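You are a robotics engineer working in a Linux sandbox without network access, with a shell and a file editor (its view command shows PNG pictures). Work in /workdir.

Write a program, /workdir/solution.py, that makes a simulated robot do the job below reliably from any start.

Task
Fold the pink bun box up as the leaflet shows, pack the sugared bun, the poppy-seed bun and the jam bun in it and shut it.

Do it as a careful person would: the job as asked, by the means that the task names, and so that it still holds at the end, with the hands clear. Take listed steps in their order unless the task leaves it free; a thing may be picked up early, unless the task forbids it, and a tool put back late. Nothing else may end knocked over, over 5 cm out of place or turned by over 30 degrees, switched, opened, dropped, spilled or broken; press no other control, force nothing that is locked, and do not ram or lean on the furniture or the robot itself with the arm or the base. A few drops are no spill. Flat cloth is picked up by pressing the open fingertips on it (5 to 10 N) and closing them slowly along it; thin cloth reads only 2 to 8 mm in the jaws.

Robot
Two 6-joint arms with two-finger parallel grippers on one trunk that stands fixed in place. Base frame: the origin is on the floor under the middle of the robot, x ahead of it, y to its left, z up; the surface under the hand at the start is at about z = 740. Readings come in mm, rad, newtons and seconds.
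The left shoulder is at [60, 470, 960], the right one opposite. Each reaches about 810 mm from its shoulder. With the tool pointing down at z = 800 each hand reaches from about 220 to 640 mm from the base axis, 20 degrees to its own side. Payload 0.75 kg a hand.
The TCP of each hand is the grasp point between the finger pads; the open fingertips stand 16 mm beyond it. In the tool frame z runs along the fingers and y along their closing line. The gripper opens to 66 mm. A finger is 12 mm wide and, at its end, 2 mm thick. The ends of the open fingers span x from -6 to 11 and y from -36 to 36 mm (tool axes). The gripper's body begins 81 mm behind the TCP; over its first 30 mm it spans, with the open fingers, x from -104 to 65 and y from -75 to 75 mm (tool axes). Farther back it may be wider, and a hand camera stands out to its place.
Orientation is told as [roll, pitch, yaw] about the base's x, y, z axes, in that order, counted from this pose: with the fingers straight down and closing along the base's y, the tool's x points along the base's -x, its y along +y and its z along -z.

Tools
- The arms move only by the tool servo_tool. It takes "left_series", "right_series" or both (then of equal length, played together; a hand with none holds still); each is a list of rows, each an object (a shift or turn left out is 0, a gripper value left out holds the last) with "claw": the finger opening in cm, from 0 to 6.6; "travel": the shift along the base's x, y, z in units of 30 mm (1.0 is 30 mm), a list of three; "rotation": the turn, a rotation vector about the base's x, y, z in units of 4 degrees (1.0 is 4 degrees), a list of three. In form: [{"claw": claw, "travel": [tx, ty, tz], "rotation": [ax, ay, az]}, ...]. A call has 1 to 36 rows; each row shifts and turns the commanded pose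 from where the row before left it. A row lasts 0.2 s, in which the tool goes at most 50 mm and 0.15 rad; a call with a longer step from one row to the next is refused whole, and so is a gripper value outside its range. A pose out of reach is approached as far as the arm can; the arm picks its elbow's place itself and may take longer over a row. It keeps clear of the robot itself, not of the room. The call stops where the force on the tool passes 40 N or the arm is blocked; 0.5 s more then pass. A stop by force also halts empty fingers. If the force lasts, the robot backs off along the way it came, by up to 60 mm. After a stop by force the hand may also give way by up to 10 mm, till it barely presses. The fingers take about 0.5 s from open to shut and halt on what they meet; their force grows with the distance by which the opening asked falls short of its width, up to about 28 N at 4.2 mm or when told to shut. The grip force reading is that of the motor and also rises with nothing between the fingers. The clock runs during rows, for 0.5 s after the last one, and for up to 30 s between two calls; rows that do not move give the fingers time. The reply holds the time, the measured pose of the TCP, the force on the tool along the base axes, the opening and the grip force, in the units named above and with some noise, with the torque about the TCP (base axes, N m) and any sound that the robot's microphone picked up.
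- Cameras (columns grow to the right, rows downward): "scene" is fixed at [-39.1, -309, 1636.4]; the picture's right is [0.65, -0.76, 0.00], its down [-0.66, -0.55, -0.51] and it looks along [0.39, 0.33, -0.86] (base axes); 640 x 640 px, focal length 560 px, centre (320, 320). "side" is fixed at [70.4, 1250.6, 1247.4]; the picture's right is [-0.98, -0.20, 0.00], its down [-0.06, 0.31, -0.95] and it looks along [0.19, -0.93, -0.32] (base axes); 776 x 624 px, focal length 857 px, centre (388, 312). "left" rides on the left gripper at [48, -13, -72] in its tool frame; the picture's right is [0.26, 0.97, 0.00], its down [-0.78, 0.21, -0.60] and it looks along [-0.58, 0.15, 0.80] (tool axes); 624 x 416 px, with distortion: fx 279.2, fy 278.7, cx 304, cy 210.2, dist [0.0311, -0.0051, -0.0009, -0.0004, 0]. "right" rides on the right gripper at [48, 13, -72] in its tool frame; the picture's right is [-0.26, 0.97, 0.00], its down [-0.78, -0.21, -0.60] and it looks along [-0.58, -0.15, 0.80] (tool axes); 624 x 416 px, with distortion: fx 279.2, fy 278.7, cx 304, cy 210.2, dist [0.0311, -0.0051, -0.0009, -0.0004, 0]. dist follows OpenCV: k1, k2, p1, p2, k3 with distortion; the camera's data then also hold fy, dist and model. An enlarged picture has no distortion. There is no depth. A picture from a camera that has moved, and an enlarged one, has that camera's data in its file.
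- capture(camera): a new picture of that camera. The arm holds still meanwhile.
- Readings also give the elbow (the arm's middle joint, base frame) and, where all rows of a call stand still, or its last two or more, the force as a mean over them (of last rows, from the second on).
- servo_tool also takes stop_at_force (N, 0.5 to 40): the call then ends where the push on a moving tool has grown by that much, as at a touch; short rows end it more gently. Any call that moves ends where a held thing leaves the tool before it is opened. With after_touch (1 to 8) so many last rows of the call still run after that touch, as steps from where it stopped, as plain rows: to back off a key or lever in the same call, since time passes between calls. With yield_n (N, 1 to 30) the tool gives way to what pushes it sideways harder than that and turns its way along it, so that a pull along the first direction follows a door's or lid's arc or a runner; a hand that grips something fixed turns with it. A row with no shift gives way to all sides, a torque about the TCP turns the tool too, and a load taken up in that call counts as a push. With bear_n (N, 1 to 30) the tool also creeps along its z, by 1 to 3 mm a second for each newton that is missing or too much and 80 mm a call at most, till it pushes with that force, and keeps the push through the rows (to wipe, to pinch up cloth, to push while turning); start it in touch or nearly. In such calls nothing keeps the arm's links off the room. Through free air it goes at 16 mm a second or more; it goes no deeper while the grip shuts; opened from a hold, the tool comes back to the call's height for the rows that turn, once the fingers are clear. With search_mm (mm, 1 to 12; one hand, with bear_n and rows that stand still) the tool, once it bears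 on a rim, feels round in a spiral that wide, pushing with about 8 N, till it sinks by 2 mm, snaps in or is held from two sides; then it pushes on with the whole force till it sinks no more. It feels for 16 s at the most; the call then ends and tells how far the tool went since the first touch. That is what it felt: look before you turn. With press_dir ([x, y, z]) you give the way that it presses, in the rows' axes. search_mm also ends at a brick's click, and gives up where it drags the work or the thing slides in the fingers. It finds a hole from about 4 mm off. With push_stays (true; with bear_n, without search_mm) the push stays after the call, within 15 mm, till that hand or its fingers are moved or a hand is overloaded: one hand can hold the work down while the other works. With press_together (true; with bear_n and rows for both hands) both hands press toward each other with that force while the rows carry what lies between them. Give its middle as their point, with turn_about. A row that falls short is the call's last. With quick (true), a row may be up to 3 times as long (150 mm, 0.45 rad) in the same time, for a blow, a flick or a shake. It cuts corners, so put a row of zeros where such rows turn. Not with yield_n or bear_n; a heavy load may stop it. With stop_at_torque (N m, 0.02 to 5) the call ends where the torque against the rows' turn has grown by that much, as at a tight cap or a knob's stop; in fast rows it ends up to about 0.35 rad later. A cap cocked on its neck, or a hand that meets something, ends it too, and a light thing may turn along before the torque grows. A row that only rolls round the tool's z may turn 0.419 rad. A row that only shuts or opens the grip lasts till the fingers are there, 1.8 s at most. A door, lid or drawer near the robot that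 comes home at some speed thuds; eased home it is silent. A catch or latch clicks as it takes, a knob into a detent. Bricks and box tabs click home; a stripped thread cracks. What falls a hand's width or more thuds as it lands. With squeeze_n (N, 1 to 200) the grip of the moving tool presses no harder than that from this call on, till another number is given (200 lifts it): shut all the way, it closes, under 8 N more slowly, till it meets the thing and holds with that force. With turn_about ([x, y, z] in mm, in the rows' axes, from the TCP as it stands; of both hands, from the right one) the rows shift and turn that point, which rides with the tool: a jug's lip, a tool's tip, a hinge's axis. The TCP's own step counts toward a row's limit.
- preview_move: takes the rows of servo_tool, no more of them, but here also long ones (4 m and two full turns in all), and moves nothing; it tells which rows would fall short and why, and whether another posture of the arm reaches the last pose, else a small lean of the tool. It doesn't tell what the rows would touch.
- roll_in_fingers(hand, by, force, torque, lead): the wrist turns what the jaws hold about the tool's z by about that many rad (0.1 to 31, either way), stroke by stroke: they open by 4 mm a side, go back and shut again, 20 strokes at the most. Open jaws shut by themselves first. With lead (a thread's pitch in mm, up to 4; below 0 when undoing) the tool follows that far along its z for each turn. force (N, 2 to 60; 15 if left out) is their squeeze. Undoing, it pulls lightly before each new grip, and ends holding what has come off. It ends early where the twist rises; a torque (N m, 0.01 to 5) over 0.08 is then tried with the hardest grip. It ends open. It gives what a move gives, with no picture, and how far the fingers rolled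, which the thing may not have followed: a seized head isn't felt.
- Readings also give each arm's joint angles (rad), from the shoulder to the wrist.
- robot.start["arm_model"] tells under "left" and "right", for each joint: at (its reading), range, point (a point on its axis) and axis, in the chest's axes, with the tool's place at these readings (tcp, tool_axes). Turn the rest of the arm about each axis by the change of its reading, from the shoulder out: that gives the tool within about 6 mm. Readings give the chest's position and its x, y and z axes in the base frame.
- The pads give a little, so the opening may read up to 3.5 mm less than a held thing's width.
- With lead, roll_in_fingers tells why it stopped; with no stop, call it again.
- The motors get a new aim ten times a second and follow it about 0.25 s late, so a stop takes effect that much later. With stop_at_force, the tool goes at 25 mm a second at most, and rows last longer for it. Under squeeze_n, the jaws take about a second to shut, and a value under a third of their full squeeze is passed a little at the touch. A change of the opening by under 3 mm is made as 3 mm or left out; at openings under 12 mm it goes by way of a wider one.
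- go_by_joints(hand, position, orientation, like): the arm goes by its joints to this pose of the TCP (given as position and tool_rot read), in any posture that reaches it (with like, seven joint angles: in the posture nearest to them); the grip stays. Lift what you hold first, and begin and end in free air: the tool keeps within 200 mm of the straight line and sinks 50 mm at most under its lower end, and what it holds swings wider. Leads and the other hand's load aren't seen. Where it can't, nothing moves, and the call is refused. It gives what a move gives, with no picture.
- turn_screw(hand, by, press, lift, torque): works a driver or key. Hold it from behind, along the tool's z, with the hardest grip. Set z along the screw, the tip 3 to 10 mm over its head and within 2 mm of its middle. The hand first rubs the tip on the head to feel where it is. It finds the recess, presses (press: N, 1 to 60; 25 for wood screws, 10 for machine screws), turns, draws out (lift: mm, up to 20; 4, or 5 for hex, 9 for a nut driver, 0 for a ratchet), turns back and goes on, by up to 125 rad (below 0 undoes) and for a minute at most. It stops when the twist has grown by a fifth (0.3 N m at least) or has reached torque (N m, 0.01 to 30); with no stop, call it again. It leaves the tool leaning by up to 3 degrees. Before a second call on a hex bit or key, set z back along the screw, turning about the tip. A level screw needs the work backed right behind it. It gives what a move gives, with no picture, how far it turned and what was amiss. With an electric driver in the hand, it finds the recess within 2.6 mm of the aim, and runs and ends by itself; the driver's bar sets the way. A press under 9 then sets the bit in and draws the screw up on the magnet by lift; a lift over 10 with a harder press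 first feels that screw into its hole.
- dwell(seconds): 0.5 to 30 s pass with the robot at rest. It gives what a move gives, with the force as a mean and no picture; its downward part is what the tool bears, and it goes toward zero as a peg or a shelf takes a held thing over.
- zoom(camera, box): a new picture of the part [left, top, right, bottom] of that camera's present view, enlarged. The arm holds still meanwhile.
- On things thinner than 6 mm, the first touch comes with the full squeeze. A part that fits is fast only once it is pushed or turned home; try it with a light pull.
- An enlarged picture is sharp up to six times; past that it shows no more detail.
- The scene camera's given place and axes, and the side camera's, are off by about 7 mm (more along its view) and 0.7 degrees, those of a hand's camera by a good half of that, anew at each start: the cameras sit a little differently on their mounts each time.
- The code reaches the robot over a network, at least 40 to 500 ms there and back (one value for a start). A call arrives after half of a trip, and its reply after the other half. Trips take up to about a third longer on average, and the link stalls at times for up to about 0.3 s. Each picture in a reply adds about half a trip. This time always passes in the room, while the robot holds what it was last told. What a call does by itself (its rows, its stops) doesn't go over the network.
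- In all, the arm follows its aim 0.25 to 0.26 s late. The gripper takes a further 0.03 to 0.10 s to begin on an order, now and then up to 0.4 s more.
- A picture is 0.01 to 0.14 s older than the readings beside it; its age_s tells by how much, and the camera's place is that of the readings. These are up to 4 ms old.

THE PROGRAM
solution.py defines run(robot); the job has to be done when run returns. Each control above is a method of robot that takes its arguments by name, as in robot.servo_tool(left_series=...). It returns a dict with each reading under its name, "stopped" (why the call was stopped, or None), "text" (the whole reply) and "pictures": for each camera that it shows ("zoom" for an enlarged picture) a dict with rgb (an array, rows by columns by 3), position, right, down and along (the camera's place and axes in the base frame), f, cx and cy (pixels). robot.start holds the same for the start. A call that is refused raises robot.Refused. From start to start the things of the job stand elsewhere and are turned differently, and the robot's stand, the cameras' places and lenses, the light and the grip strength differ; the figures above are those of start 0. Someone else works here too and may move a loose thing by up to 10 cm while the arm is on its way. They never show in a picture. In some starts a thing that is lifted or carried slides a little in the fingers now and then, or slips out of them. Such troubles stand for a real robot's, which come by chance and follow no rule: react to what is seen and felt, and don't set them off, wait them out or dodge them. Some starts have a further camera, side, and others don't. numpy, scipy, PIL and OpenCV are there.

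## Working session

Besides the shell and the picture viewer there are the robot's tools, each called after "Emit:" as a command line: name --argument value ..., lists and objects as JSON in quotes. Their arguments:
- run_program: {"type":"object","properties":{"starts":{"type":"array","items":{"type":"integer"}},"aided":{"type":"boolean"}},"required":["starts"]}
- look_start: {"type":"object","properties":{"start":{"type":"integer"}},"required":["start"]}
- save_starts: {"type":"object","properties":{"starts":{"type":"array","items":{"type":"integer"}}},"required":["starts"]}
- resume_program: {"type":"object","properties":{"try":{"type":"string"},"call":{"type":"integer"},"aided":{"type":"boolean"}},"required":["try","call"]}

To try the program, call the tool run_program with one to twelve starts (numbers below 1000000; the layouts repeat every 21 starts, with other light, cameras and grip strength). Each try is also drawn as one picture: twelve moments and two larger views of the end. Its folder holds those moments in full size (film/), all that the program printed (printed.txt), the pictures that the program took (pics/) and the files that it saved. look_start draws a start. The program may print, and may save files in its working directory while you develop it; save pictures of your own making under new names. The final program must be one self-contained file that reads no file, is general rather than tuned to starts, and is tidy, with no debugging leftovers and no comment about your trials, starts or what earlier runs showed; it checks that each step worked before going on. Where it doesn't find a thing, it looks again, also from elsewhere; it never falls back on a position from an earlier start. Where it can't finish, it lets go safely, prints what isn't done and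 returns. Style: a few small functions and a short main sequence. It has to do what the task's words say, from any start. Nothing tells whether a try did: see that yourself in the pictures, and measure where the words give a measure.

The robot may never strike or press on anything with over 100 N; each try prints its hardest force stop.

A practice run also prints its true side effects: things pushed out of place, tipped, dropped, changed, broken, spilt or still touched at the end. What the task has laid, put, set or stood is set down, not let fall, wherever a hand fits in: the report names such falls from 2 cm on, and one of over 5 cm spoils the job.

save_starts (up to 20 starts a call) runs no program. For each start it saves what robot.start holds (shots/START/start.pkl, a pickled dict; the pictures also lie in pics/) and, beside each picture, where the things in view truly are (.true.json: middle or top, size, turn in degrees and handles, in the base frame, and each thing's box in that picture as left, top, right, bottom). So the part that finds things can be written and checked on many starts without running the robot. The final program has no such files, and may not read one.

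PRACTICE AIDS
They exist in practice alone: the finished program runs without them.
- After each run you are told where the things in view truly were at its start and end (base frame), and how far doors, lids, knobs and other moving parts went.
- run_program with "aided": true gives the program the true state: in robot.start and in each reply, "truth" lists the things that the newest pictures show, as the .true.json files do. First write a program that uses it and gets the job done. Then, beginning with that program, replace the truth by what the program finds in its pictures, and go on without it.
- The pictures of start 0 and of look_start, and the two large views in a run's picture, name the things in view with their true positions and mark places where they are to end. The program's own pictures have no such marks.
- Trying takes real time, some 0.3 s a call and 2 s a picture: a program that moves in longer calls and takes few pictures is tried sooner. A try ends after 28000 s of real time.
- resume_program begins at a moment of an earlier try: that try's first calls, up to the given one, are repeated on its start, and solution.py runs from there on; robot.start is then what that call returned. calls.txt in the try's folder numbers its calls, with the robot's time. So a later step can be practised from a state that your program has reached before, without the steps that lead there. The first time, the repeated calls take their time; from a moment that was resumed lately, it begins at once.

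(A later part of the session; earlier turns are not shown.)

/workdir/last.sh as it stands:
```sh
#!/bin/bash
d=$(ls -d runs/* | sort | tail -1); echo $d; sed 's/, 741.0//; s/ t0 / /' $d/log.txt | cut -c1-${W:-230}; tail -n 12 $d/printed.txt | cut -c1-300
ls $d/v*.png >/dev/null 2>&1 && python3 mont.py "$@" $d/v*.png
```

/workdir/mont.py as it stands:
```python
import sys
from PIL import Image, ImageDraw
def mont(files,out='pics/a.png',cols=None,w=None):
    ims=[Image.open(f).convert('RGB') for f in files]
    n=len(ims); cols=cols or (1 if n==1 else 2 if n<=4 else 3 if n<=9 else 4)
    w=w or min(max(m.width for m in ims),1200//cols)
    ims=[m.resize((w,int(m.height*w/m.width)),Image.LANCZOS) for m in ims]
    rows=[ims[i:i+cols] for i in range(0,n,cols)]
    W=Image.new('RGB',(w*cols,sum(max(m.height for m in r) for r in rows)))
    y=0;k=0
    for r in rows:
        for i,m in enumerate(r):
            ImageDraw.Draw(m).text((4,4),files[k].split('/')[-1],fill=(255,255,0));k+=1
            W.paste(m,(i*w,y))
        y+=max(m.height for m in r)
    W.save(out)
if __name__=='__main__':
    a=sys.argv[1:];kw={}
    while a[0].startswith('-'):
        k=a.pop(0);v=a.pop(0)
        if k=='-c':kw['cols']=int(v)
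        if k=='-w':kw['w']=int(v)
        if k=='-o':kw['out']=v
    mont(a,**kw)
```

```bash
cd /workdir && ./last.sh | sed 's/ li?*=1.//'
```

```text
runs/032_start10
== rfe
   look left True 137 / 147 [349.5 198.2  -6.4] front=86 lbe=97 rbe=97 ri=12
clamped t=374 l tip[-55.6  57.9  37.6] off[ 0.7 -0.1  0.8] F[-2.1 -0.2 10.4] w1.0 | [351.0, 197.0] -7 front=85 lbe=96 rbe=97 rt=-1 ri?=13
   look right True 95 / 107 [349.8 198.1  -6.4] front=86 lbe=97 rbe=97 ri=12
0
path t=390 r tip[-49.5 -76.3  29.9] off[ 4.4 -1.1  0.9] F[ 0.1 -1.3  0.2] w9.0 | [353.0, 199.0] -6 front=85 lbe=96 rbe=97 rfe=169 rt=-1 ri=13
   look right True 107 / 135 [353.5 199.2  -5.1] front=86 lbe=98 rbe=97 rfe=92 ri=12
done t=393 r tip[-41.3 -76.4  87.6] off[-2.2 -0.7 -1.3] F[ 0.7  1.  -1.4] w65.6 | [353.0, 199.0] -6 front=85 lbe=96 rbe=97 rfe=88 rt=-1 ri=13
TRUE [353.0, 199.0] -6 front=85 lbe=96 rbe=97 rfe=88 rt=-1 ri=13
CHECKPOINT rfe 229
== crank
   look left True 100 / 107 [354.  199.   -5.3] front=86 lbe=98 rbe=97 rfe=89 ri=12
gripped t=415 l tip[ 63.1 103.6  40.9] off[ 0.6  0.1 -0. ] F[ 3.2 -1.  -0.1] w0.8 | [354.0, 199.0] -5 front=84 lbe=90 rbe=97 rfe?=88 rt?=-1 ri?=13
path t=421 l tip[  9.5 105.6   5.2] off[-3.9  2.1 -4. ] F[1.5 0.9 7.3] w1.0 | [356.0, 198.0] -4 front=84 back=92 lbe=88 lo=1 rbe=97 rfe?=88 rt?=-1 ri?=13
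TRUE [356.0, 198.0] -4 front=84 back=92 lbe=88 lo=1 rbe=97 rfe?=88 rt?=-1 ri?=13
CHECKPOINT crank 247
== rwall
   look right True 30 / 31 [354.7 199.6  -3.2] front=86 back=92 lbe=90 rbe=97 rfe=89 ri=12
 0 t=434 r tip[   8.4 -233.5    1.4] off[ 0.4 -2.9 -2.2] F[-2.3 -5.2  1.1] w2.2 | [356.0, 198.0] -3 front=84 back=92 lbe=88 lo=1 rbe?=97 rfe?=88 rt=-1 ri=12
 1 t=435 r tip[   9.9 -230.5   11.4] off[ 1.9 -3.9 -4.2] F[ 0.5 -1.6  0.2] w1.8 | [357.0, 199.0] -3 front=84 back=92 lbe=88 lo=1 rbe?=97 rfe?=88 ri=20
 2 t=437 r tip[  10.4 -222.    28.1] off[ 2.4 -1.4 -1.5] F[ 2.4  0.1 -0.4] w2.2 | [357.0, 199.0] -3 front=84 back=92 lbe=88 lo=1 rbe?=97 rfe?=88 rt=8 ri=30
 3 t=439 r tip[  10.7 -204.7   53.2] off[ 2.7 -0.1  1.6] F[-2.1 -3.4  0.4] w2.4 | [357.0, 199.0] -3 front?=84 back=92 lbe=88 lo=1 rbe?=97 rfe?=88 ro=8 rt=12 ri=40
 4 t=442 r tip[   7.2 -171.8   78.5] off[-0.8  1.8  0.9] F[ 1.4  1.1 -2.1] w2.8 | [355.0, 198.0, 743.0] -4 t1 front?=84 back?=92 lbe=88 lo=1 rbe=97 rfe=88 ro=16 rt=14 ri=60
 5 t=444 r tip[   7.7 -140.1   90.7] off[-0.3 -0.5 -0.9] F[-0.7 -2.3 -0.6] w2.4 | [355.0, 198.0] -4 front?=84 back?=92 lbe=88 lo=1 rbe=97 rfe=88 ro=36 rt=13 ri=66
 6 t=446 r tip[   7.8 -108.9   80.8] off[-0.2 -0.3 -0.2] F[ 2.3  4.7 -1. ] w24.2 | [355.0, 198.0] -4 front?=84 back?=92 lbe=88 lo=1 rbe=97 rfe=88 ro=56 rt=12 ri=83
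 7 t=448 r tip[  8.  -93.4  76.6] off[-0.   1.3  7.5] F[-0.7 -3.6  4.3] w41.6 | [355.0, 198.0] -4 front?=84 back?=92 lbe=88 lo=1 rbe=97 rfe=100 ro=69 rt=12 ri=101
 8 t=450 r tip[  8.8 -77.3  77.9] off[ 0.8  8.2 24. ] F[-2.5 -5.5 11.7] w46.8 | [355.0, 198.0] -4 front?=84 back?=92 lbe=88 lo=1 rbe=97 rfe=123 ro=78 rt=11 ri=101
 9 t=452 r tip[  9.8 -70.2  73.4] off[ 1.8 16.  37.1] F[-1.1 -3.8 14.7] w42.8 | [355.0, 198.0] -4 front?=84 back?=92 lbe=88 lo=1 rbe=97 rfe=133 ro=82 rt=11 ri=101
 10 t=454 r tip[ 10.7 -72.7  67.9] off[ 2.7 20.  44.3] F[-0.2 -1.3 17.7] w26.8 | [355.0, 198.0] -4 front?=84 back?=92 lbe=88 lo=1 rbe=97 rfe=133 ro=82 rt=11 ri=101
 11 t=456 r tip[ 10.5 -76.8  65.1] off[ 2.5 22.4 45.7] F[ 4.3 13.1 14.9] w13.2 | [355.0, 198.0] -4 front?=84 back?=92 lbe=88 lo=1 rbe=97 rfe=132 ro=82 rt=11 ri=102
pinch t=457 r tip[  9.9 -80.9  64.1] off[ 1.9 22.3 44.8] F[-0.4  0.6 14.9] w4.6 | [355.0, 198.0] -4 front?=84 back?=92 lbe=88 lo=1 rbe=97 rfe=129 ro=81 rt=10 ri=102
shut t=458 r tip[  9.3 -82.1  63.2] off[ 1.3 21.  43.9] F[-0.  -0.3 15.6] w0.0 | [355.0, 198.0] -4 front?=84 back?=92 lbe=88 lo=1 rbe=97 rfe=128 ro=81 rt=10 ri=103
TRUE [355.0, 198.0] -4 front?=84 back?=92 lbe=88 lo=1 rbe=97 rfe=128 ro=81 rt=10 ri=103
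CHECKPOINT rwall 279
```

View /workdir/pics/a.png

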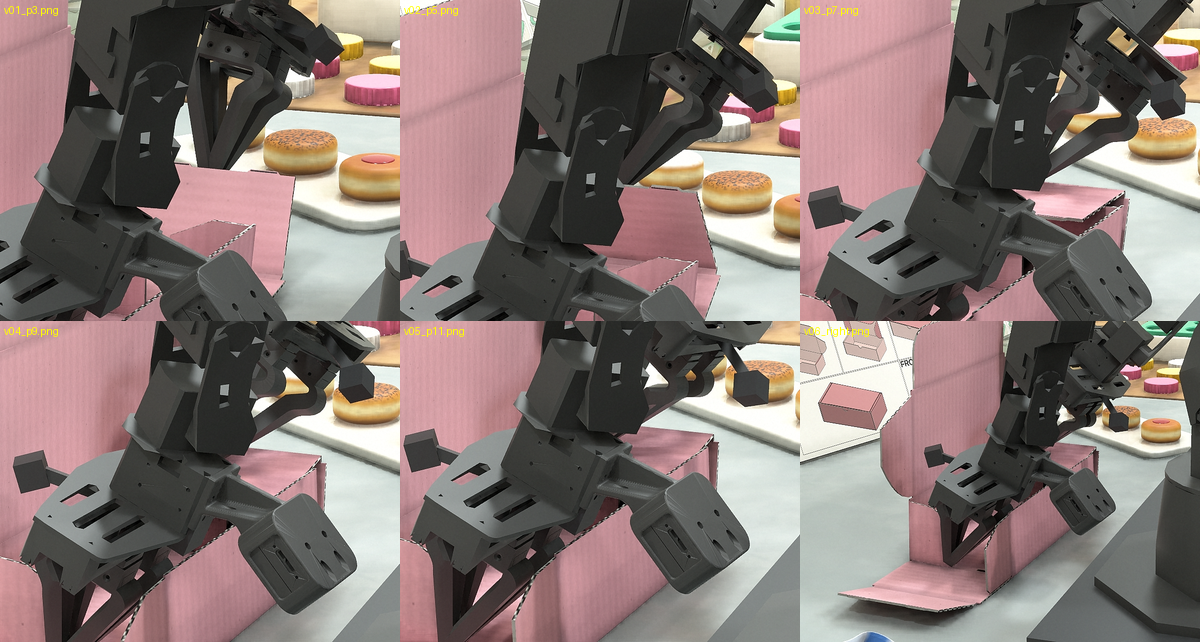

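```bash
cd /workdir && ls && ls dev && wc -l dev/*.py && cat mk.sh last.sh && cat dev/core.py
```

```text
__pycache__
dev
last.sh
mk.sh
mont.py
pics
runs
shots
solution.py
start0
cal.pkl
core.py
d1.py
d2.py
dbg.py
e1.py
e10.py
e2.py
e3.py
e4.py
e5.py
e6.py
e7.py
e8.py
e9.py
eye.py
geo.py
kin0.py
lib0.py
off.py
ops.py
rig.py
s1.py
s2.py
s3.py
s4.py
s5.py
s6.py
t1.py
t2.py
t3.py
t4.py
t5.py
t6.py
t7.py
vis0.py
x0.py
   285 dev/core.py
    21 dev/d1.py
     8 dev/d2.py
   107 dev/dbg.py
     9 dev/e1.py
    29 dev/e10.py
    18 dev/e2.py
    22 dev/e3.py
    29 dev/e4.py
    32 dev/e5.py
    29 dev/e6.py
    12 dev/e7.py
    40 dev/e8.py
    20 dev/e9.py
   324 dev/eye.py
    71 dev/geo.py
    16 dev/kin0.py
    97 dev/lib0.py
     3 dev/off.py
   183 dev/ops.py
   118 dev/rig.py
    17 dev/s1.py
    21 dev/s2.py
    29 dev/s3.py
    12 dev/s4.py
    43 dev/s5.py
    37 dev/s6.py
    18 dev/t1.py
    21 dev/t2.py
    27 dev/t3.py
    45 dev/t4.py
    17 dev/t5.py
    16 dev/t6.py
    26 dev/t7.py
    72 dev/vis0.py
   104 dev/x0.py
  1978 total
#!/bin/bash
# mk.sh experiment.py [run-folder checkpoint]
cat dev/core.py dev/eye.py dev/rig.py dev/ops.py dev/dbg.py $1 > solution.py
if [ -n "$2" ]; then python3 - "$2" "$3" <<'P'
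import sys,base64,glob,re
d=glob.glob(f'runs/{sys.argv[1]}*')[0];b=open(f'{d}/ck_{sys.argv[2]}.pkl','rb').read()
open('solution.py','a').write(f"\nRESUME = {base64.b64encode(b)!r}\n")
print(d,[l for l in open(d+'/log.txt') if l.startswith(f'CHECKPOINT {sys.argv[2]} ')])
P
fi
python3 -m py_compile solution.py
#!/bin/bash
d=$(ls -d runs/* | sort | tail -1); echo $d; sed 's/, 741.0//; s/ t0 / /' $d/log.txt | cut -c1-${W:-230}; tail -n 12 $d/printed.txt | cut -c1-300
ls $d/v*.png >/dev/null 2>&1 && python3 mont.py "$@" $d/v*.png
import cv2
import numpy as np
from scipy.ndimage import map_coordinates
from scipy.optimize import least_squares
from scipy.spatial.transform import Rotation

# Lengths are in mm, forces in N; angles are in degrees except for joints and rotation vectors.

TABLE = 740.0
UP = np.array([0.0, 0.0, 1.0])
DOWNWARD = np.diag([-1.0, 1.0, -1.0])


class Trouble(Exception):
    """A step cannot be done or did not work."""


def vec(*values):
    return np.array(values, float)


def unit(v):
    return v / (np.linalg.norm(v, axis=-1, keepdims=True) + 1e-12)


def rotation(v):
    return cv2.Rodrigues(np.asarray(v, float))[0]


def rotvec(R):
    return Rotation.from_matrix(R).as_rotvec()


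def about(axis, degrees):
    return rotation(axis * np.radians(degrees))


def sind(degrees):
    return np.sin(np.radians(degrees))


def cosd(degrees):
    return np.cos(np.radians(degrees))


def between(a, b, degrees):
    """The direction that lies so many degrees from a toward b, the two being square to each other."""
    return a * cosd(degrees) + b * sind(degrees)


def aim(fingers, bulk):
    """The tool's axes for fingers that point one way, with the hand's bulky side toward another."""
    z = unit(fingers)
    x = unit(z * (bulk @ z) - bulk)
    return np.array([x, np.cross(z, x), z]).T


# ---------------------------------------------------------------- arms

LINKS = np.array([[0, 0, 0], [59.55, 0, 299.7], [0, 0, 200], [0, 0, 100], [0, 0, 104.7], [0, 0, 95]])
JOINT_LOW = vec(-3.0, -1.78, 0.1, -3.0, -1.8, -3.0)
JOINT_HIGH = vec(3.0, 1.2, 3.05, 3.0, 2.15, 3.0)
RELAXED = vec(0, 0, 1.5, 0, 1.5, 0)
STIFFNESS = vec(65, 280, 250, 50, 75, 25)
TIP_X, TIP_Z = 3.8, 15.0


class Pose:
    """Where the point between the fingertips is to be, with the opening and the push to exert."""

    def __init__(self, tip, R, claw=None, push=(0, 0, 0)):
        self.tip, self.R, self.claw, self.push = np.array(tip, float), R, claw, np.array(push, float)

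    def moved(self, shift=(0, 0, 0), claw=None, push=(0, 0, 0)):
        return Pose(self.tip + shift, self.R, self.claw if claw is None else claw, push)

    def drawn_back(self, distance):
        return self.moved(-self.R[:, 2] * distance)

    def toward(self, other, part):
        R = rotation(rotvec(other.R @ self.R.T) * part) @ self.R
        return Pose(self.tip + (other.tip - self.tip) * part, R, self.claw + (other.claw - self.claw) * part,
                    self.push + (other.push - self.push) * part)


class Arm:
    """Kinematics of one arm, the errors of its readings, and the give of its joints."""

    def __init__(self, name, reply):
        self.name, self.side = name, 1 if name == 'left' else -1
        self.shoulder = vec(60, 470 * self.side, 960.2)
        self.axes = np.array([[0, 0, -1], [0, 1, 0], [0, 1, 0], [0, 0, -1], [0, 1, 0], [0, 0, -1]], float)
        self.axes[:, 2] *= self.side
        self.error = np.zeros((3, 6))
        self.bias = np.zeros(6)
        self.read(reply)
        self.aim = self.forward(self.q + self.sag(self.q))[:2]
        self.goal = self.pose()

    def read(self, reply):
        R = Rotation.from_euler('xyz', reply[self.name + '_tool_rot']).as_matrix() @ DOWNWARD
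        self.reading = np.array(reply[self.name + '_position']), R
        joints = np.delete(reply[self.name + '_joint angles'], 2)
        p, Q, J = self.forward(joints)[:3]
        miss = np.r_[(self.reading[0] - p) / 1000, rotvec(R @ Q.T) * 0.1]
        J = J * vec(1, 1, 1, 0.1, 0.1, 0.1)[:, None]
        self.q = joints + np.linalg.solve(J.T @ J + 0.01 * np.eye(6), J.T @ miss)
        self.width = reply[self.name + '_width']
        self.force = np.array(reply.get(self.name + '_mean force', reply[self.name + '_wrist_force']))

    def forward(self, q):
        p, R, points, axes = self.shoulder, np.eye(3), [], []
        for axis, angle, link in zip(self.axes, q, LINKS):
            points.append(p)
            axes.append(R @ axis)
            R = R @ rotation(axis * angle)
            p = p + R @ link
        points, axes = np.array(points), np.array(axes)
        return p, R, np.vstack([np.cross(axes, p - points).T / 1000, axes.T]), points

    def inverse(self, p, R, near):
        wrist = p - R[:, 2] * (LINKS[4, 2] + LINKS[5, 2]) - self.shoulder
        far, upper, fore = np.linalg.norm(wrist), np.linalg.norm(LINKS[1]), LINKS[2, 2] + LINKS[3, 2]
        if not 100 < far < upper + fore - 1:
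            raise Trouble(f'a pose is out of the {self.name} arm\'s reach')
        heading, slope = np.arctan2(wrist[1], wrist[0]), np.arctan2(np.hypot(*wrist[:2]), wrist[2])
        lift = slope - np.arccos((upper ** 2 + far ** 2 - fore ** 2) / (2 * upper * far))
        lift -= np.arctan2(LINKS[1, 0], LINKS[1, 2])
        dip = slope + np.arccos((fore ** 2 + far ** 2 - upper ** 2) / (2 * fore * far))
        M = (rotation([0, 0, heading]) @ rotation([0, dip, 0])).T @ R
        a, b, c = np.arctan2(M[1, 2], M[0, 2]), np.arccos(np.clip(M[2, 2], -1, 1)), np.arctan2(M[2, 1], -M[2, 0])
        options = np.array([[heading, lift, dip - lift, a, b, c], [heading, lift, dip - lift, a + np.pi, -b, c + np.pi]])
        options[:, [0, 3, 5]] *= -self.side
        options = near + (options - near + np.pi) % (2 * np.pi) - np.pi
        return options[np.argmin(np.abs(options - near).sum(1))]

    def weight(self, q):
        """Torque of the links' weight about each joint, in N m."""
        p, R, J, points = self.forward(q)
        centres = [(points[1] + points[2]) / 2, (points[2] + points[4]) / 2, points[4] * 0.45 + p * 0.55 - R[:, 0] * 12]
        torque = np.zeros(6)
        for centre, newtons, last in zip(centres, (7.8, 7.8, 8.8), (2, 3, 6)):
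            torque[:last] += (np.cross(centre - points, -UP) * J[3:].T).sum(1)[:last] * newtons / 1000
        return torque

    def sag(self, q):
        return self.bias - self.weight(q) * vec(0, 2.1, 3.0, 8, 10, 0) / 1000

    def friction(self, q):
        return (vec(3.5, 3.5, 3.5, 3, 2.5, 5) + np.abs(self.weight(q)) * vec(0, 1.25, 1.6, 0, 0, 0)) / 1000

    def correction(self, q, error=None):
        """Shift and turn from the tool's pose as read to its true one."""
        error = self.error if error is None else error
        p, _, J, _ = self.forward(q)
        twist = J @ error[0] + np.r_[error[1, 3:] + np.cross(error[1, :3], p - self.shoulder) / 1000, error[1, :3]]
        return twist[:3], rotation(twist[3:] / 1000)

    def pose(self):
        shift, turn = self.correction(self.q)
        R = turn @ self.reading[1]
        return Pose(self.reading[0] + shift + R @ vec(TIP_X, 0, TIP_Z), R, self.width)

    def joints_for(self, pose, near):
        tcp = pose.tip - pose.R @ vec(TIP_X, 0, TIP_Z)
        q = near
        for _ in range(2):
            shift, turn = self.correction(q)
            q = self.inverse(tcp - shift, turn.T @ pose.R, near)
        if (q < JOINT_LOW).any() or (q > JOINT_HIGH).any():
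            raise Trouble(f'a pose is beyond the {self.name} arm\'s joints')
        return q

    def reaches(self, poses, spare=8):
        """Whether the arm can follow the poses, with a little to spare."""
        q = RELAXED
        try:
            for pose in poses:
                q = self.joints_for(pose.moved(unit(pose.tip - self.shoulder) * spare), q)
        except Trouble:
            return False
        return True

    def rows(self, poses):
        """Servo rows through the poses, led ahead by what friction, weight and the push take away."""
        rows, q, lead = [], self.q, np.zeros(6)
        for pose in poses + [poses[-1], None]:
            if pose is None:
                pose, lead = poses[-1], lead * 0
            ahead = self.joints_for(pose, q)
            lead = np.where(np.abs(ahead - q) > 4e-4, np.sign(ahead - q), lead)
            q = ahead
            load = self.forward(q)[2][:3].T @ pose.push / STIFFNESS
            p, R = self.forward(q + lead * self.friction(q) + self.sag(q) + load)[:2]
            rows.append((p, R, pose.claw))
        self.goal, self.goal_q = poses[-1], q
        return rows


class Hands:
    """Moves both arms along paths of poses."""

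    def __init__(self, robot):
        self.robot = robot
        self.arms = {name: Arm(name, robot.start) for name in ('left', 'right')}
        self.heard = ''

    def take(self, reply):
        for arm in self.arms.values():
            arm.read(reply)
        self.heard += ' '.join(line for line in reply['text'].lower().split('\n') if 'click' in line)
        return reply

    def place(self, name, pose):
        """Go by the joints, which also makes the commanded pose known."""
        arm = self.arms[name]
        q = arm.joints_for(pose, RELAXED)
        p, R = arm.forward(q + arm.sag(q))[:2]
        angles = Rotation.from_matrix(R @ DOWNWARD).as_euler('xyz')
        self.take(self.robot.go_by_joints(hand=name, position=p.tolist(), orientation=angles.tolist(),
                                          like=np.insert(q, 2, 0).tolist()))
        arm.aim, arm.goal = (p, R), pose.moved(claw=arm.goal.claw)

    def sample(self, paths, step, turn):
        """Cut paths with equally many poses into steps that both hands take together."""
        last = {name: self.arms[name].goal for name in paths}
        steps = {name: [] for name in paths}
        for i in range(max(map(len, paths.values()))):
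            ahead = {name: path[min(i, len(path) - 1)] for name, path in paths.items()}
            count = 1
            for name, pose in ahead.items():
                pose = ahead[name] = pose.moved(claw=last[name].claw if pose.claw is None else None, push=pose.push)
                count = max(count, np.linalg.norm(pose.tip - last[name].tip) / step,
                            np.degrees(np.linalg.norm(rotvec(pose.R @ last[name].R.T))) / turn,
                            abs(pose.claw - last[name].claw) / 22, np.linalg.norm(pose.push - last[name].push) / 5)
            count = int(np.ceil(count - 1e-6))
            for name, pose in ahead.items():
                steps[name] += [last[name].toward(pose, (k + 1) / count) for k in range(count)]
            last = ahead
        return steps

    def move(self, paths, step=25, turn=6, **options):
        """Follow the paths, given by hand as a pose or a list of poses. Tells why it was stopped, if it was."""
        paths = {name: path if isinstance(path, list) else [path] for name, path in paths.items()}
        aims = {name: self.arms[name].rows(poses) for name, poses in self.sample(paths, step, turn).items()}
        series = {name + '_series': [] for name in aims}
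        for row in zip(*aims.values()):
            shifts = [(p - self.arms[name].aim[0], rotvec(R @ self.arms[name].aim[1].T))
                      for name, (p, R, _) in zip(aims, row)]
            parts = int(max(max(np.linalg.norm(d) / 49, np.linalg.norm(w) / 0.147) for d, w in shifts)) + 1
            for name, (p, R, claw), (d, w) in zip(aims, row, shifts):
                series[name + '_series'] += [{'travel': (d / 30 / parts).tolist(), 'claw': float(np.clip(claw / 10, 0, 6.6)),
                                              'rotation': (np.degrees(w) / 4 / parts).tolist()}] * parts
                self.arms[name].aim = p, R
        for i in range(0, len(next(iter(series.values()))), 36):
            reply = self.take(self.robot.servo_tool(**{key: rows[i:i + 36] for key, rows in series.items()}, **options))
            if 'out of reach' in reply['text']:
                raise Trouble('an arm cannot go where it has to')
            if reply['stopped']:
                for name in aims:
                    arm = self.arms[name]
                    arm.aim, arm.goal = arm.forward(arm.q + arm.sag(arm.q))[:2], arm.pose().moved(claw=arm.goal.claw)
                return reply['stopped']
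        return None

    def grip(self, name, claw, squeeze=200):
        self.take(self.robot.servo_tool(**{name + '_series': [{'claw': claw / 10}]}, squeeze_n=squeeze))
        self.arms[name].goal.claw = claw

    def wait(self, seconds):
        self.take(self.robot.dwell(seconds=seconds))

    def settle(self, paths, within=1.0, **options):
        """Move through free air, then creep up on the last poses until the readings agree."""
        stopped = self.move(paths, **options)
        for _ in range(4):
            off = {name: self.arms[name].goal for name in paths
                   if np.linalg.norm(self.arms[name].pose().tip - self.arms[name].goal.tip) > within}
            if stopped or not off:
                break
            for name in off:
                arm = self.arms[name]
                arm.bias += np.clip(arm.goal_q - arm.q, -0.01, 0.01) * 0.35
            stopped = self.move(off)
        return stopped
```

```bash
cd /workdir && cat dev/eye.py
```

```text
# ---------------------------------------------------------------- the box

# The blank's own frame: u runs from the front wall to the lid, v to the left.
# Each panel: parent, a point of its crease, the way it extends from there, and its outline (for v >= 0).
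MIDDLE_PANELS = {
    'base': (None, (0, 0), (1, 0), [(53.5, 0), (53.5, 105.7), (-53.5, 105.7), (-53.5, 0)]),
    'front': ('base', (-53.5, 0), (-1, 0), [(-53.5, 0), (-53.5, 103.5), (-114.7, 103.5), (-114.7, 10.6), (-111, 9.9),
                                            (-107.3, 7.5), (-104.9, 4), (-104.1, 0)]),
    'back': ('base', (53.5, 0), (1, 0), [(115.4, 0), (115.4, 103.5), (53.5, 103.5), (53.5, 0)]),
    'lid': ('back', (115.4, 0), (1, 0), [(220, 0), (220, 98), (115.4, 98), (115.4, 0)]),
    'tuck': ('lid', (220, 0), (1, 0), [(276, 0), (276, 73), (274.4, 80.5), (269.5, 87), (262.5, 91.3), (255, 93),
                                       (220, 93), (220, 0)]),
}
SIDE_PANELS = {
    'wing': ('lid', 98, [(215, 98), (195.5, 150.6), (162.3, 150.6), (149, 142.6), (137.5, 133.5), (128.2, 123.5),
                         (121.8, 113.5), (118.9, 106), (117, 98)]),
    'back ear': ('back', 103.5, [(113.4, 103.5), (112, 126.5), (97.5, 151.8), (61, 151.8), (55.3, 148.5), (55.3, 103.5)]),
    'front ear': ('front', 103.5, [(-55.3, 103.5), (-55.3, 148.5), (-61, 151.8), (-97.5, 151.8), (-112, 126.5),
                                   (-113.4, 103.5)]),
    'outer': ('base', 105.7, [(53.8, 105.7), (53.8, 167.8), (-53.8, 167.8), (-53.8, 105.7)]),
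    'top': ('outer', 167.8, [(51, 167.8), (51, 172.9), (-51, 172.9), (-51, 167.8)]),
    'inner': ('top', 172.9, [(50.8, 172.9), (48, 231), (38, 231), (36.5, 232.8), (20, 232.8), (18, 231), (-18, 231),
                             (-20, 232.8), (-36.5, 232.8), (-38, 231), (-48, 231), (-50.8, 172.9)]),
}
SIDES = {'left': 1, 'right': -1}
CARD = 1.8


def panel_table():
    panels = {name: (parent, vec(*at, 0), vec(*out, 0), np.array(half + [(u, -v) for u, v in half[-2:0:-1]], float))
              for name, (parent, at, out, half) in MIDDLE_PANELS.items()}
    for side, s in SIDES.items():
        for name, (parent, v, outline) in SIDE_PANELS.items():
            parent = parent if parent in MIDDLE_PANELS else f'{side} {parent}'
            panels[f'{side} {name}'] = parent, vec(0, v * s, 0), vec(0, s, 0), (np.array(outline) * [1, s])[::s]
    return panels


PANELS = panel_table()
NAMES = list(PANELS)
CREASES = NAMES[1:]


def outline_samples(spacing=4.0):
    """Points along all panels' outlines: their panel, place and outward direction."""
    samples = []
    for index, (_, _, _, outline) in enumerate(PANELS.values()):
        for a, b in zip(outline, np.roll(outline, -1, 0)):
            count = max(1, int(np.linalg.norm(b - a) / spacing))
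            out = unit(vec(b[1] - a[1], a[0] - b[0], 0))
            samples += [(index, np.r_[a + (b - a) * (k + 0.5) / count, 0], out) for k in range(count)]
    return [np.array(column) for column in zip(*samples)]


def panel_masks():
    masks = np.zeros((len(PANELS), 600, 600), np.uint8)
    for mask, (_, _, _, outline) in zip(masks, PANELS.values()):
        cv2.fillPoly(mask, [np.round((outline + 300) * 8).astype(np.int32)], 1, shift=3)
    return masks.astype(bool)


EDGE_PANEL, EDGE_POINT, EDGE_OUT = outline_samples()
MASKS = panel_masks()


class Box:
    """The box at a place (x, y, heading) with its creases folded by the given angles."""

    def __init__(self, place, angles):
        self.place, self.angles = np.array(place, float), dict(angles)
        self.R, self.origin = about(UP, place[2]), vec(place[0], place[1], TABLE)
        self.u, self.v = self.R[:, 0], self.R[:, 1]
        frames = {'base': (self.R, self.origin + UP * CARD / 2)}
        for name in CREASES:
            parent, at, out, _ = PANELS[name]
            turn, (R, p) = rotation(vec(out[1], -out[0], 0) * np.radians(self.angles[name])), frames[parent]
            frames[name] = R @ turn, p + R @ (at - turn @ at)
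        self.turns, self.shifts = (np.array(column) for column in zip(*frames.values()))

    def at(self, u, v, height=0.0):
        return self.origin + self.R @ vec(u, v, height)

    def on(self, panel, u, v, off=0.0):
        index = NAMES.index(panel)
        return self.shifts[index] + self.turns[index] @ vec(u, v, off)

    def folded(self, angles):
        return Box(self.place, {**self.angles, **angles})

    def points(self, panels, flat):
        return np.einsum('nij,nj->ni', self.turns[panels], flat) + self.shifts[panels]

    def hits(self, eye, rays):
        """The nearest panel that each ray meets, or -1."""
        eyes, rays = np.einsum('kji,kj->ki', self.turns, eye - self.shifts), rays @ self.turns
        far = -eyes[:, None, 2] / np.where(np.abs(rays[..., 2]) > 1e-9, rays[..., 2], 1e-9)
        cell = np.clip(eyes[:, None, :2] + rays[..., :2] * far[..., None] + 300.5, 0, 599).astype(int)
        far = np.where(MASKS[np.arange(len(PANELS))[:, None], cell[..., 1], cell[..., 0]] & (far > 0), far, np.inf)
        return np.where(np.isfinite(far.min(0)), far.argmin(0), -1)


# ---------------------------------------------------------------- seeing

class Picture:
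    """A picture with its lens, the camera's place as told, and maps of what is pink and what is the robot."""

    def __init__(self, data, camera, arm=None):
        self.camera, self.rgb = camera, data['rgb']
        self.f, self.centre = vec(data['f'], data.get('fy', data['f'])), vec(data['cx'], data['cy'])
        self.dist = np.array(data.get('dist', [0] * 5), float)
        U, _, V = np.linalg.svd(np.array([data['right'], data['down'], data['along']]).T)
        self.told = np.array(data['position'], float), U @ V
        self.q, self.reading = (arm.q, arm.reading) if arm else (None, None)
        self.colour = cv2.GaussianBlur(self.rgb.astype(np.float32), (0, 0), 0.7)
        self.grey = self.colour.mean(2)
        self.pink = (self.colour[..., 0] - self.colour[..., 1]) / (self.grey + 15)
        dark = ((self.grey < 58) & (self.pink < 0.2)).astype(np.uint8)
        self.dark = cv2.dilate(cv2.morphologyEx(dark, cv2.MORPH_OPEN, np.ones((4, 4))), np.ones((3, 3)))

    def project(self, points, view):
        d = (points - view[0]) @ view[1]
        x, y = np.moveaxis(d[..., :2] / np.maximum(d[..., 2:], 10), -1, 0)
        k1, k2, p1, p2, _ = self.dist
        r = np.minimum(x * x + y * y, 3)
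        gain = 1 + k1 * r + k2 * r * r
        return self.centre + self.f * np.stack([x * gain + 2 * p1 * x * y + p2 * (r + 2 * x * x),
                                                y * gain + p1 * (r + 2 * y * y) + 2 * p2 * x * y], -1)

    def rays(self, pixels, view):
        K = np.array([[self.f[0], 0, self.centre[0]], [0, self.f[1], self.centre[1]], [0, 0, 1]])
        flat = cv2.undistortPoints(np.asarray(pixels, float).reshape(-1, 1, 2), K, self.dist)[:, 0]
        return unit(np.c_[flat, np.ones(len(flat))] @ view[1].T)

    def across(self, points, along, outward, view):
        """Where edge points show, and the outward normals of their edges in the picture."""
        pixels = self.project(points, view)
        normals = unit(self.project(points + along, view) - pixels)[:, ::-1] * [1, -1]
        return pixels, normals * np.sign(((self.project(points + outward, view) - pixels) * normals).sum(1))[:, None]

    def steps(self, image, pixels, normals, span):
        """How much the image falls at each half pixel along the normals, and where the robot is in the way."""
        offsets = np.arange(-span - 3, span + 3.01, 0.5)
        where = np.moveaxis((pixels[:, None] + normals[:, None] * offsets[:, None])[..., ::-1], -1, 0)
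        kernel = -np.exp(-(np.arange(-6, 7) / 3) ** 2 / 2) * np.arange(-6, 7)
        fall = cv2.filter2D(map_coordinates(image, where, order=1, mode='nearest'), -1, kernel[None] / kernel[:6].sum())
        hidden = cv2.dilate(map_coordinates(self.dark, where, order=0, cval=1), np.ones((1, 13)))
        return offsets[6:-6], fall[:, 6:-6], hidden[:, 6:-6] > 0


def strongest(offsets, strength):
    """The offset and height of each row's peak, the nearer ones preferred."""
    best = np.clip(np.argmax(strength * (1 - 0.5 * (offsets / offsets[-1]) ** 2), 1), 1, len(offsets) - 2)
    a, b, c = (strength[np.arange(len(best)), best + k] for k in (-1, 0, 1))
    return offsets[best] + 0.25 * np.clip((a - c) / np.minimum(a - 2 * b + c, -1e-6), -2, 2), b


def finger_edges(width):
    """Points on the edges of the two fingers in the tool's frame, with directions along and out of them."""
    edges = []
    for s in (1, -1):
        inner, outer = vec(-1.07, s * width / 2, 16), vec(8.7, s * (width / 2 + 2.3), 16)
        edges += [(inner + vec(k, 0, 0), vec(1, 0, 0), vec(0, -s, 1)) for k in np.linspace(1.5, 8.3, 5)]
        for start, along, out in ((inner, vec(-0.359, s * 0.098, -1), vec(-1, -s, 0)),
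                                  (outer, vec(0.201, s * 0.43, -1), vec(1, s * 0.3, 0))):
            edges += [(start + along * k, along, out) for k in np.linspace(2, 30, 10)]
    return [np.array(column) for column in zip(*edges)]


# One estimate holds the errors of both arms and the scene camera, the present picture's own error, and the box.
ERRORS = {'left': slice(0, 18), 'right': slice(18, 36), 'scene': slice(36, 42)}
SHAKE, PLACE, FOLDS = slice(42, 48), slice(48, 51), slice(51, 67)
ARM_DOUBT = [25] * 6 + [8, 8, 8, 4, 4, 4] + [5, 5, 5, 4, 4, 4]


class Eyes:
    """Keeps the estimate up to date from the edges seen in pictures."""

    def __init__(self, hands):
        self.hands, self.robot = hands, hands.robot
        self.x = np.zeros(67)
        self.P = np.diag(vec(*ARM_DOUBT, *ARM_DOUBT, 12, 12, 12, 8, 8, 12, *[1] * 6, 10, 10, 3, *[0.3] * 16) ** 2)

    @property
    def box(self):
        return self.box_of(self.x)

    @staticmethod
    def box_of(x):
        return Box(x[PLACE], zip(CREASES, x[FOLDS]))

    def forget(self, part, doubt, value=None):
        self.P[part, :] = self.P[:, part] = 0
        index = np.arange(len(self.x))[part]
        self.P[index, index] = np.square(doubt)
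        if value is not None:
            self.x[part] = value

    def expect(self, crease, angle, doubt):
        self.forget(FOLDS.start + CREASES.index(crease), doubt, angle)

    def loosen(self, shift, turn):
        self.P[PLACE, PLACE] += np.diag(vec(shift, shift, turn) ** 2)

    def shoot(self, camera):
        return Picture(self.robot.capture(camera=camera)['pictures'][camera], camera, self.hands.arms.get(camera))

    def view(self, picture, x=None, mount_only=False):
        """The true place and axes of the picture's camera."""
        x = self.x if x is None else x
        error, (p, R) = x[ERRORS[picture.camera]].reshape(-1, 6), picture.told
        own = error[-1] + (0 if mount_only else x[SHAKE])
        p, R = p + R @ own[3:], R @ rotation(own[:3] / 1000)
        if picture.q is None or mount_only:
            return p, R
        shift, turn = self.hands.arms[picture.camera].correction(picture.q, error)
        return picture.reading[0] + shift + turn @ (p - picture.reading[0]), turn @ R

    def fit(self, match, free, spans):
        """Bring the estimate into line with matched edges. Gives it, its covariance and the remaining misses."""
        x, free = self.x.copy(), np.concatenate([np.arange(len(self.x))[part] for part in free])
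        for span in spans:
            misses = match(x, span)
            miss, J = misses(x), []
            for i in free:
                J.append((misses(x + 0.1 * (np.arange(len(x)) == i)) - miss) / 0.1)
            J, noise = np.array(J).T, 0.6 + span / 4
            target, step = J @ (x - self.x)[free] - miss, (x - self.x)[free]
            for _ in range(6):
                weight = 1 / (noise ** 2 + (target - J @ step) ** 2 * 2) / 2
                H = J.T @ (J * weight[:, None])
                gain = self.P[:, free] @ np.linalg.inv(np.eye(len(free)) + H @ self.P[np.ix_(free, free)])
                x = self.x + gain @ (J.T @ (weight * target))
                step = (x - self.x)[free]
        P = self.P - gain @ H @ self.P[free]
        return x, (P + P.T) / 2, target - J @ step

    def adopt(self, x, P):
        self.x, self.P = x, P
        for name, arm in self.hands.arms.items():
            arm.error = x[ERRORS[name]].reshape(3, 6)

    def find_fingers(self, picture, width):
        """The outline of the fingers tells how the camera sits on the hand."""
        p, R = picture.reading
        points, along, out = (column @ R.T for column in finger_edges(width))

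        def match(x, span):
            pixels, normals = picture.across(points + p, along, out, self.view(picture, x, True))
            offsets, fall, _ = picture.steps(np.minimum(picture.grey, 150), pixels, normals, span)
            found, height = strongest(offsets, -fall)
            seen, targets = height > 8, pixels + normals * found[:, None]
            return lambda y: ((picture.project(points + p, self.view(picture, y, True)) - targets) * normals).sum(1)[seen]

        mount = ERRORS[picture.camera].stop
        x, P, miss = self.fit(match, [slice(mount - 6, mount)], (30, 20, 10, 5, 3, 3))
        if (np.abs(miss) < 1).sum() < 30:
            return False
        self.adopt(x, P)
        return True

    def outline(self, picture, x):
        """The box's edge points that stand against the background, on whichever face lies outermost."""
        box, view = self.box_of(x), self.view(picture, x)
        turns = box.turns[EDGE_PANEL]
        points, out = box.points(EDGE_PANEL, EDGE_POINT), np.einsum('nij,nj->ni', turns, EDGE_OUT)
        pixels, normals = picture.across(points, np.cross(turns[..., 2], out), out, view)
        face = np.sign(((picture.project(points + turns[..., 2], view) - pixels) * normals).sum(1))
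        keep = np.flatnonzero(((pixels > 0) & (pixels < picture.grey.shape[::-1])).all(1) & ((points - view[0]) @ view[1][:, 2] > 30))
        if len(keep):
            margin = (1.5 + 1.5 * picture.f[0] / np.linalg.norm(points - view[0], axis=1))[keep, None] * normals[keep]
            inside, beyond = (box.hits(view[0], picture.rays(pixels[keep] + k * margin, view)) for k in (-1, 1))
            keep = keep[(inside == EDGE_PANEL[keep]) & (beyond < 0)]
        flat = EDGE_POINT[keep] + face[keep, None] * UP * CARD / 2
        return EDGE_PANEL[keep], flat, picture.project(box.points(EDGE_PANEL[keep], flat), view), normals[keep]

    def track(self, picture, spans=(24, 16, 10, 6, 3, 3)):
        """Fit the box's outline. Tells whether enough of it was found where it should be."""
        self.forget(SHAKE, vec(1.5, 1.5, 1.5, 0.4, 0.4, 0.4), 0)
        self.shown = 0

        def match(x, span):
            panels, flat, pixels, normals = self.outline(picture, x)
            if not len(panels):
                return lambda y: np.zeros(1)
            offsets, fall, hidden = picture.steps(picture.pink, pixels, normals, span)
            found, height = strongest(offsets, fall * ~hidden)
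            free = ~hidden[:, len(offsets) // 2]
            seen, self.shown = free & (height > 0.08), free.sum()
            panels, flat, targets, normals = panels[seen], flat[seen], (pixels + normals * found[:, None])[seen], normals[seen]
            return lambda y: ((picture.project(self.box_of(y).points(panels, flat), self.view(picture, y)) - targets) * normals).sum(1)

        x, P, miss = self.fit(match, [ERRORS[picture.camera], SHAKE, PLACE, FOLDS], spans)
        self.good = (np.abs(miss) < 1.5).sum()
        if self.good < max(30, 0.6 * self.shown):
            return False
        self.adopt(x, P)
        return True

    def search(self, pictures, reach, turn):
        """Try the box, folded as it is, at all places within reach of the estimate, and keep the best."""
        box, probes = self.box, []
        for picture in pictures:
            view = self.view(picture)
            points = np.vstack([box.points(EDGE_PANEL, EDGE_POINT + EDGE_OUT * k)[::7] for k in (-14, 14)])
            points = points[points[:, 2] > TABLE - 2]
            pink = np.where(picture.dark, 0, np.where(picture.pink > 0.13, 1, -1))
            expected = np.where(box.hits(view[0], points - view[0]) >= 0, 1, -1)
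            probes.append((picture, view, (points - box.origin) @ box.R, expected, np.pad(pink, 1)))
        best = box.place
        for reach, step, turn, notch in ((reach, 16, turn, 8), (16, 4, 8, 2)):
            shifts = np.mgrid[-reach:reach + 1:step, -reach:reach + 1:step, 0:1].reshape(3, -1).T + vec(*best[:2], TABLE)
            scores = {}
            for heading in best[2] + np.arange(-turn, turn + 1, notch):
                score = 0
                for picture, view, points, expected, pink in probes:
                    pixels = picture.project(shifts[:, None] + points @ about(UP, heading).T, view)
                    cell = np.clip(pixels + 1.5, 0, vec(*pink.shape[::-1]) - 1).astype(int)
                    seen = pink[cell[..., 1], cell[..., 0]]
                    score = score + (seen + 0.5 * np.abs(seen)) @ expected
                scores[(*shifts[score.argmax(), :2], heading)] = score.max()
            best = vec(*max(scores, key=scores.get))
        self.forget(PLACE, vec(12, 12, 4), best)
```

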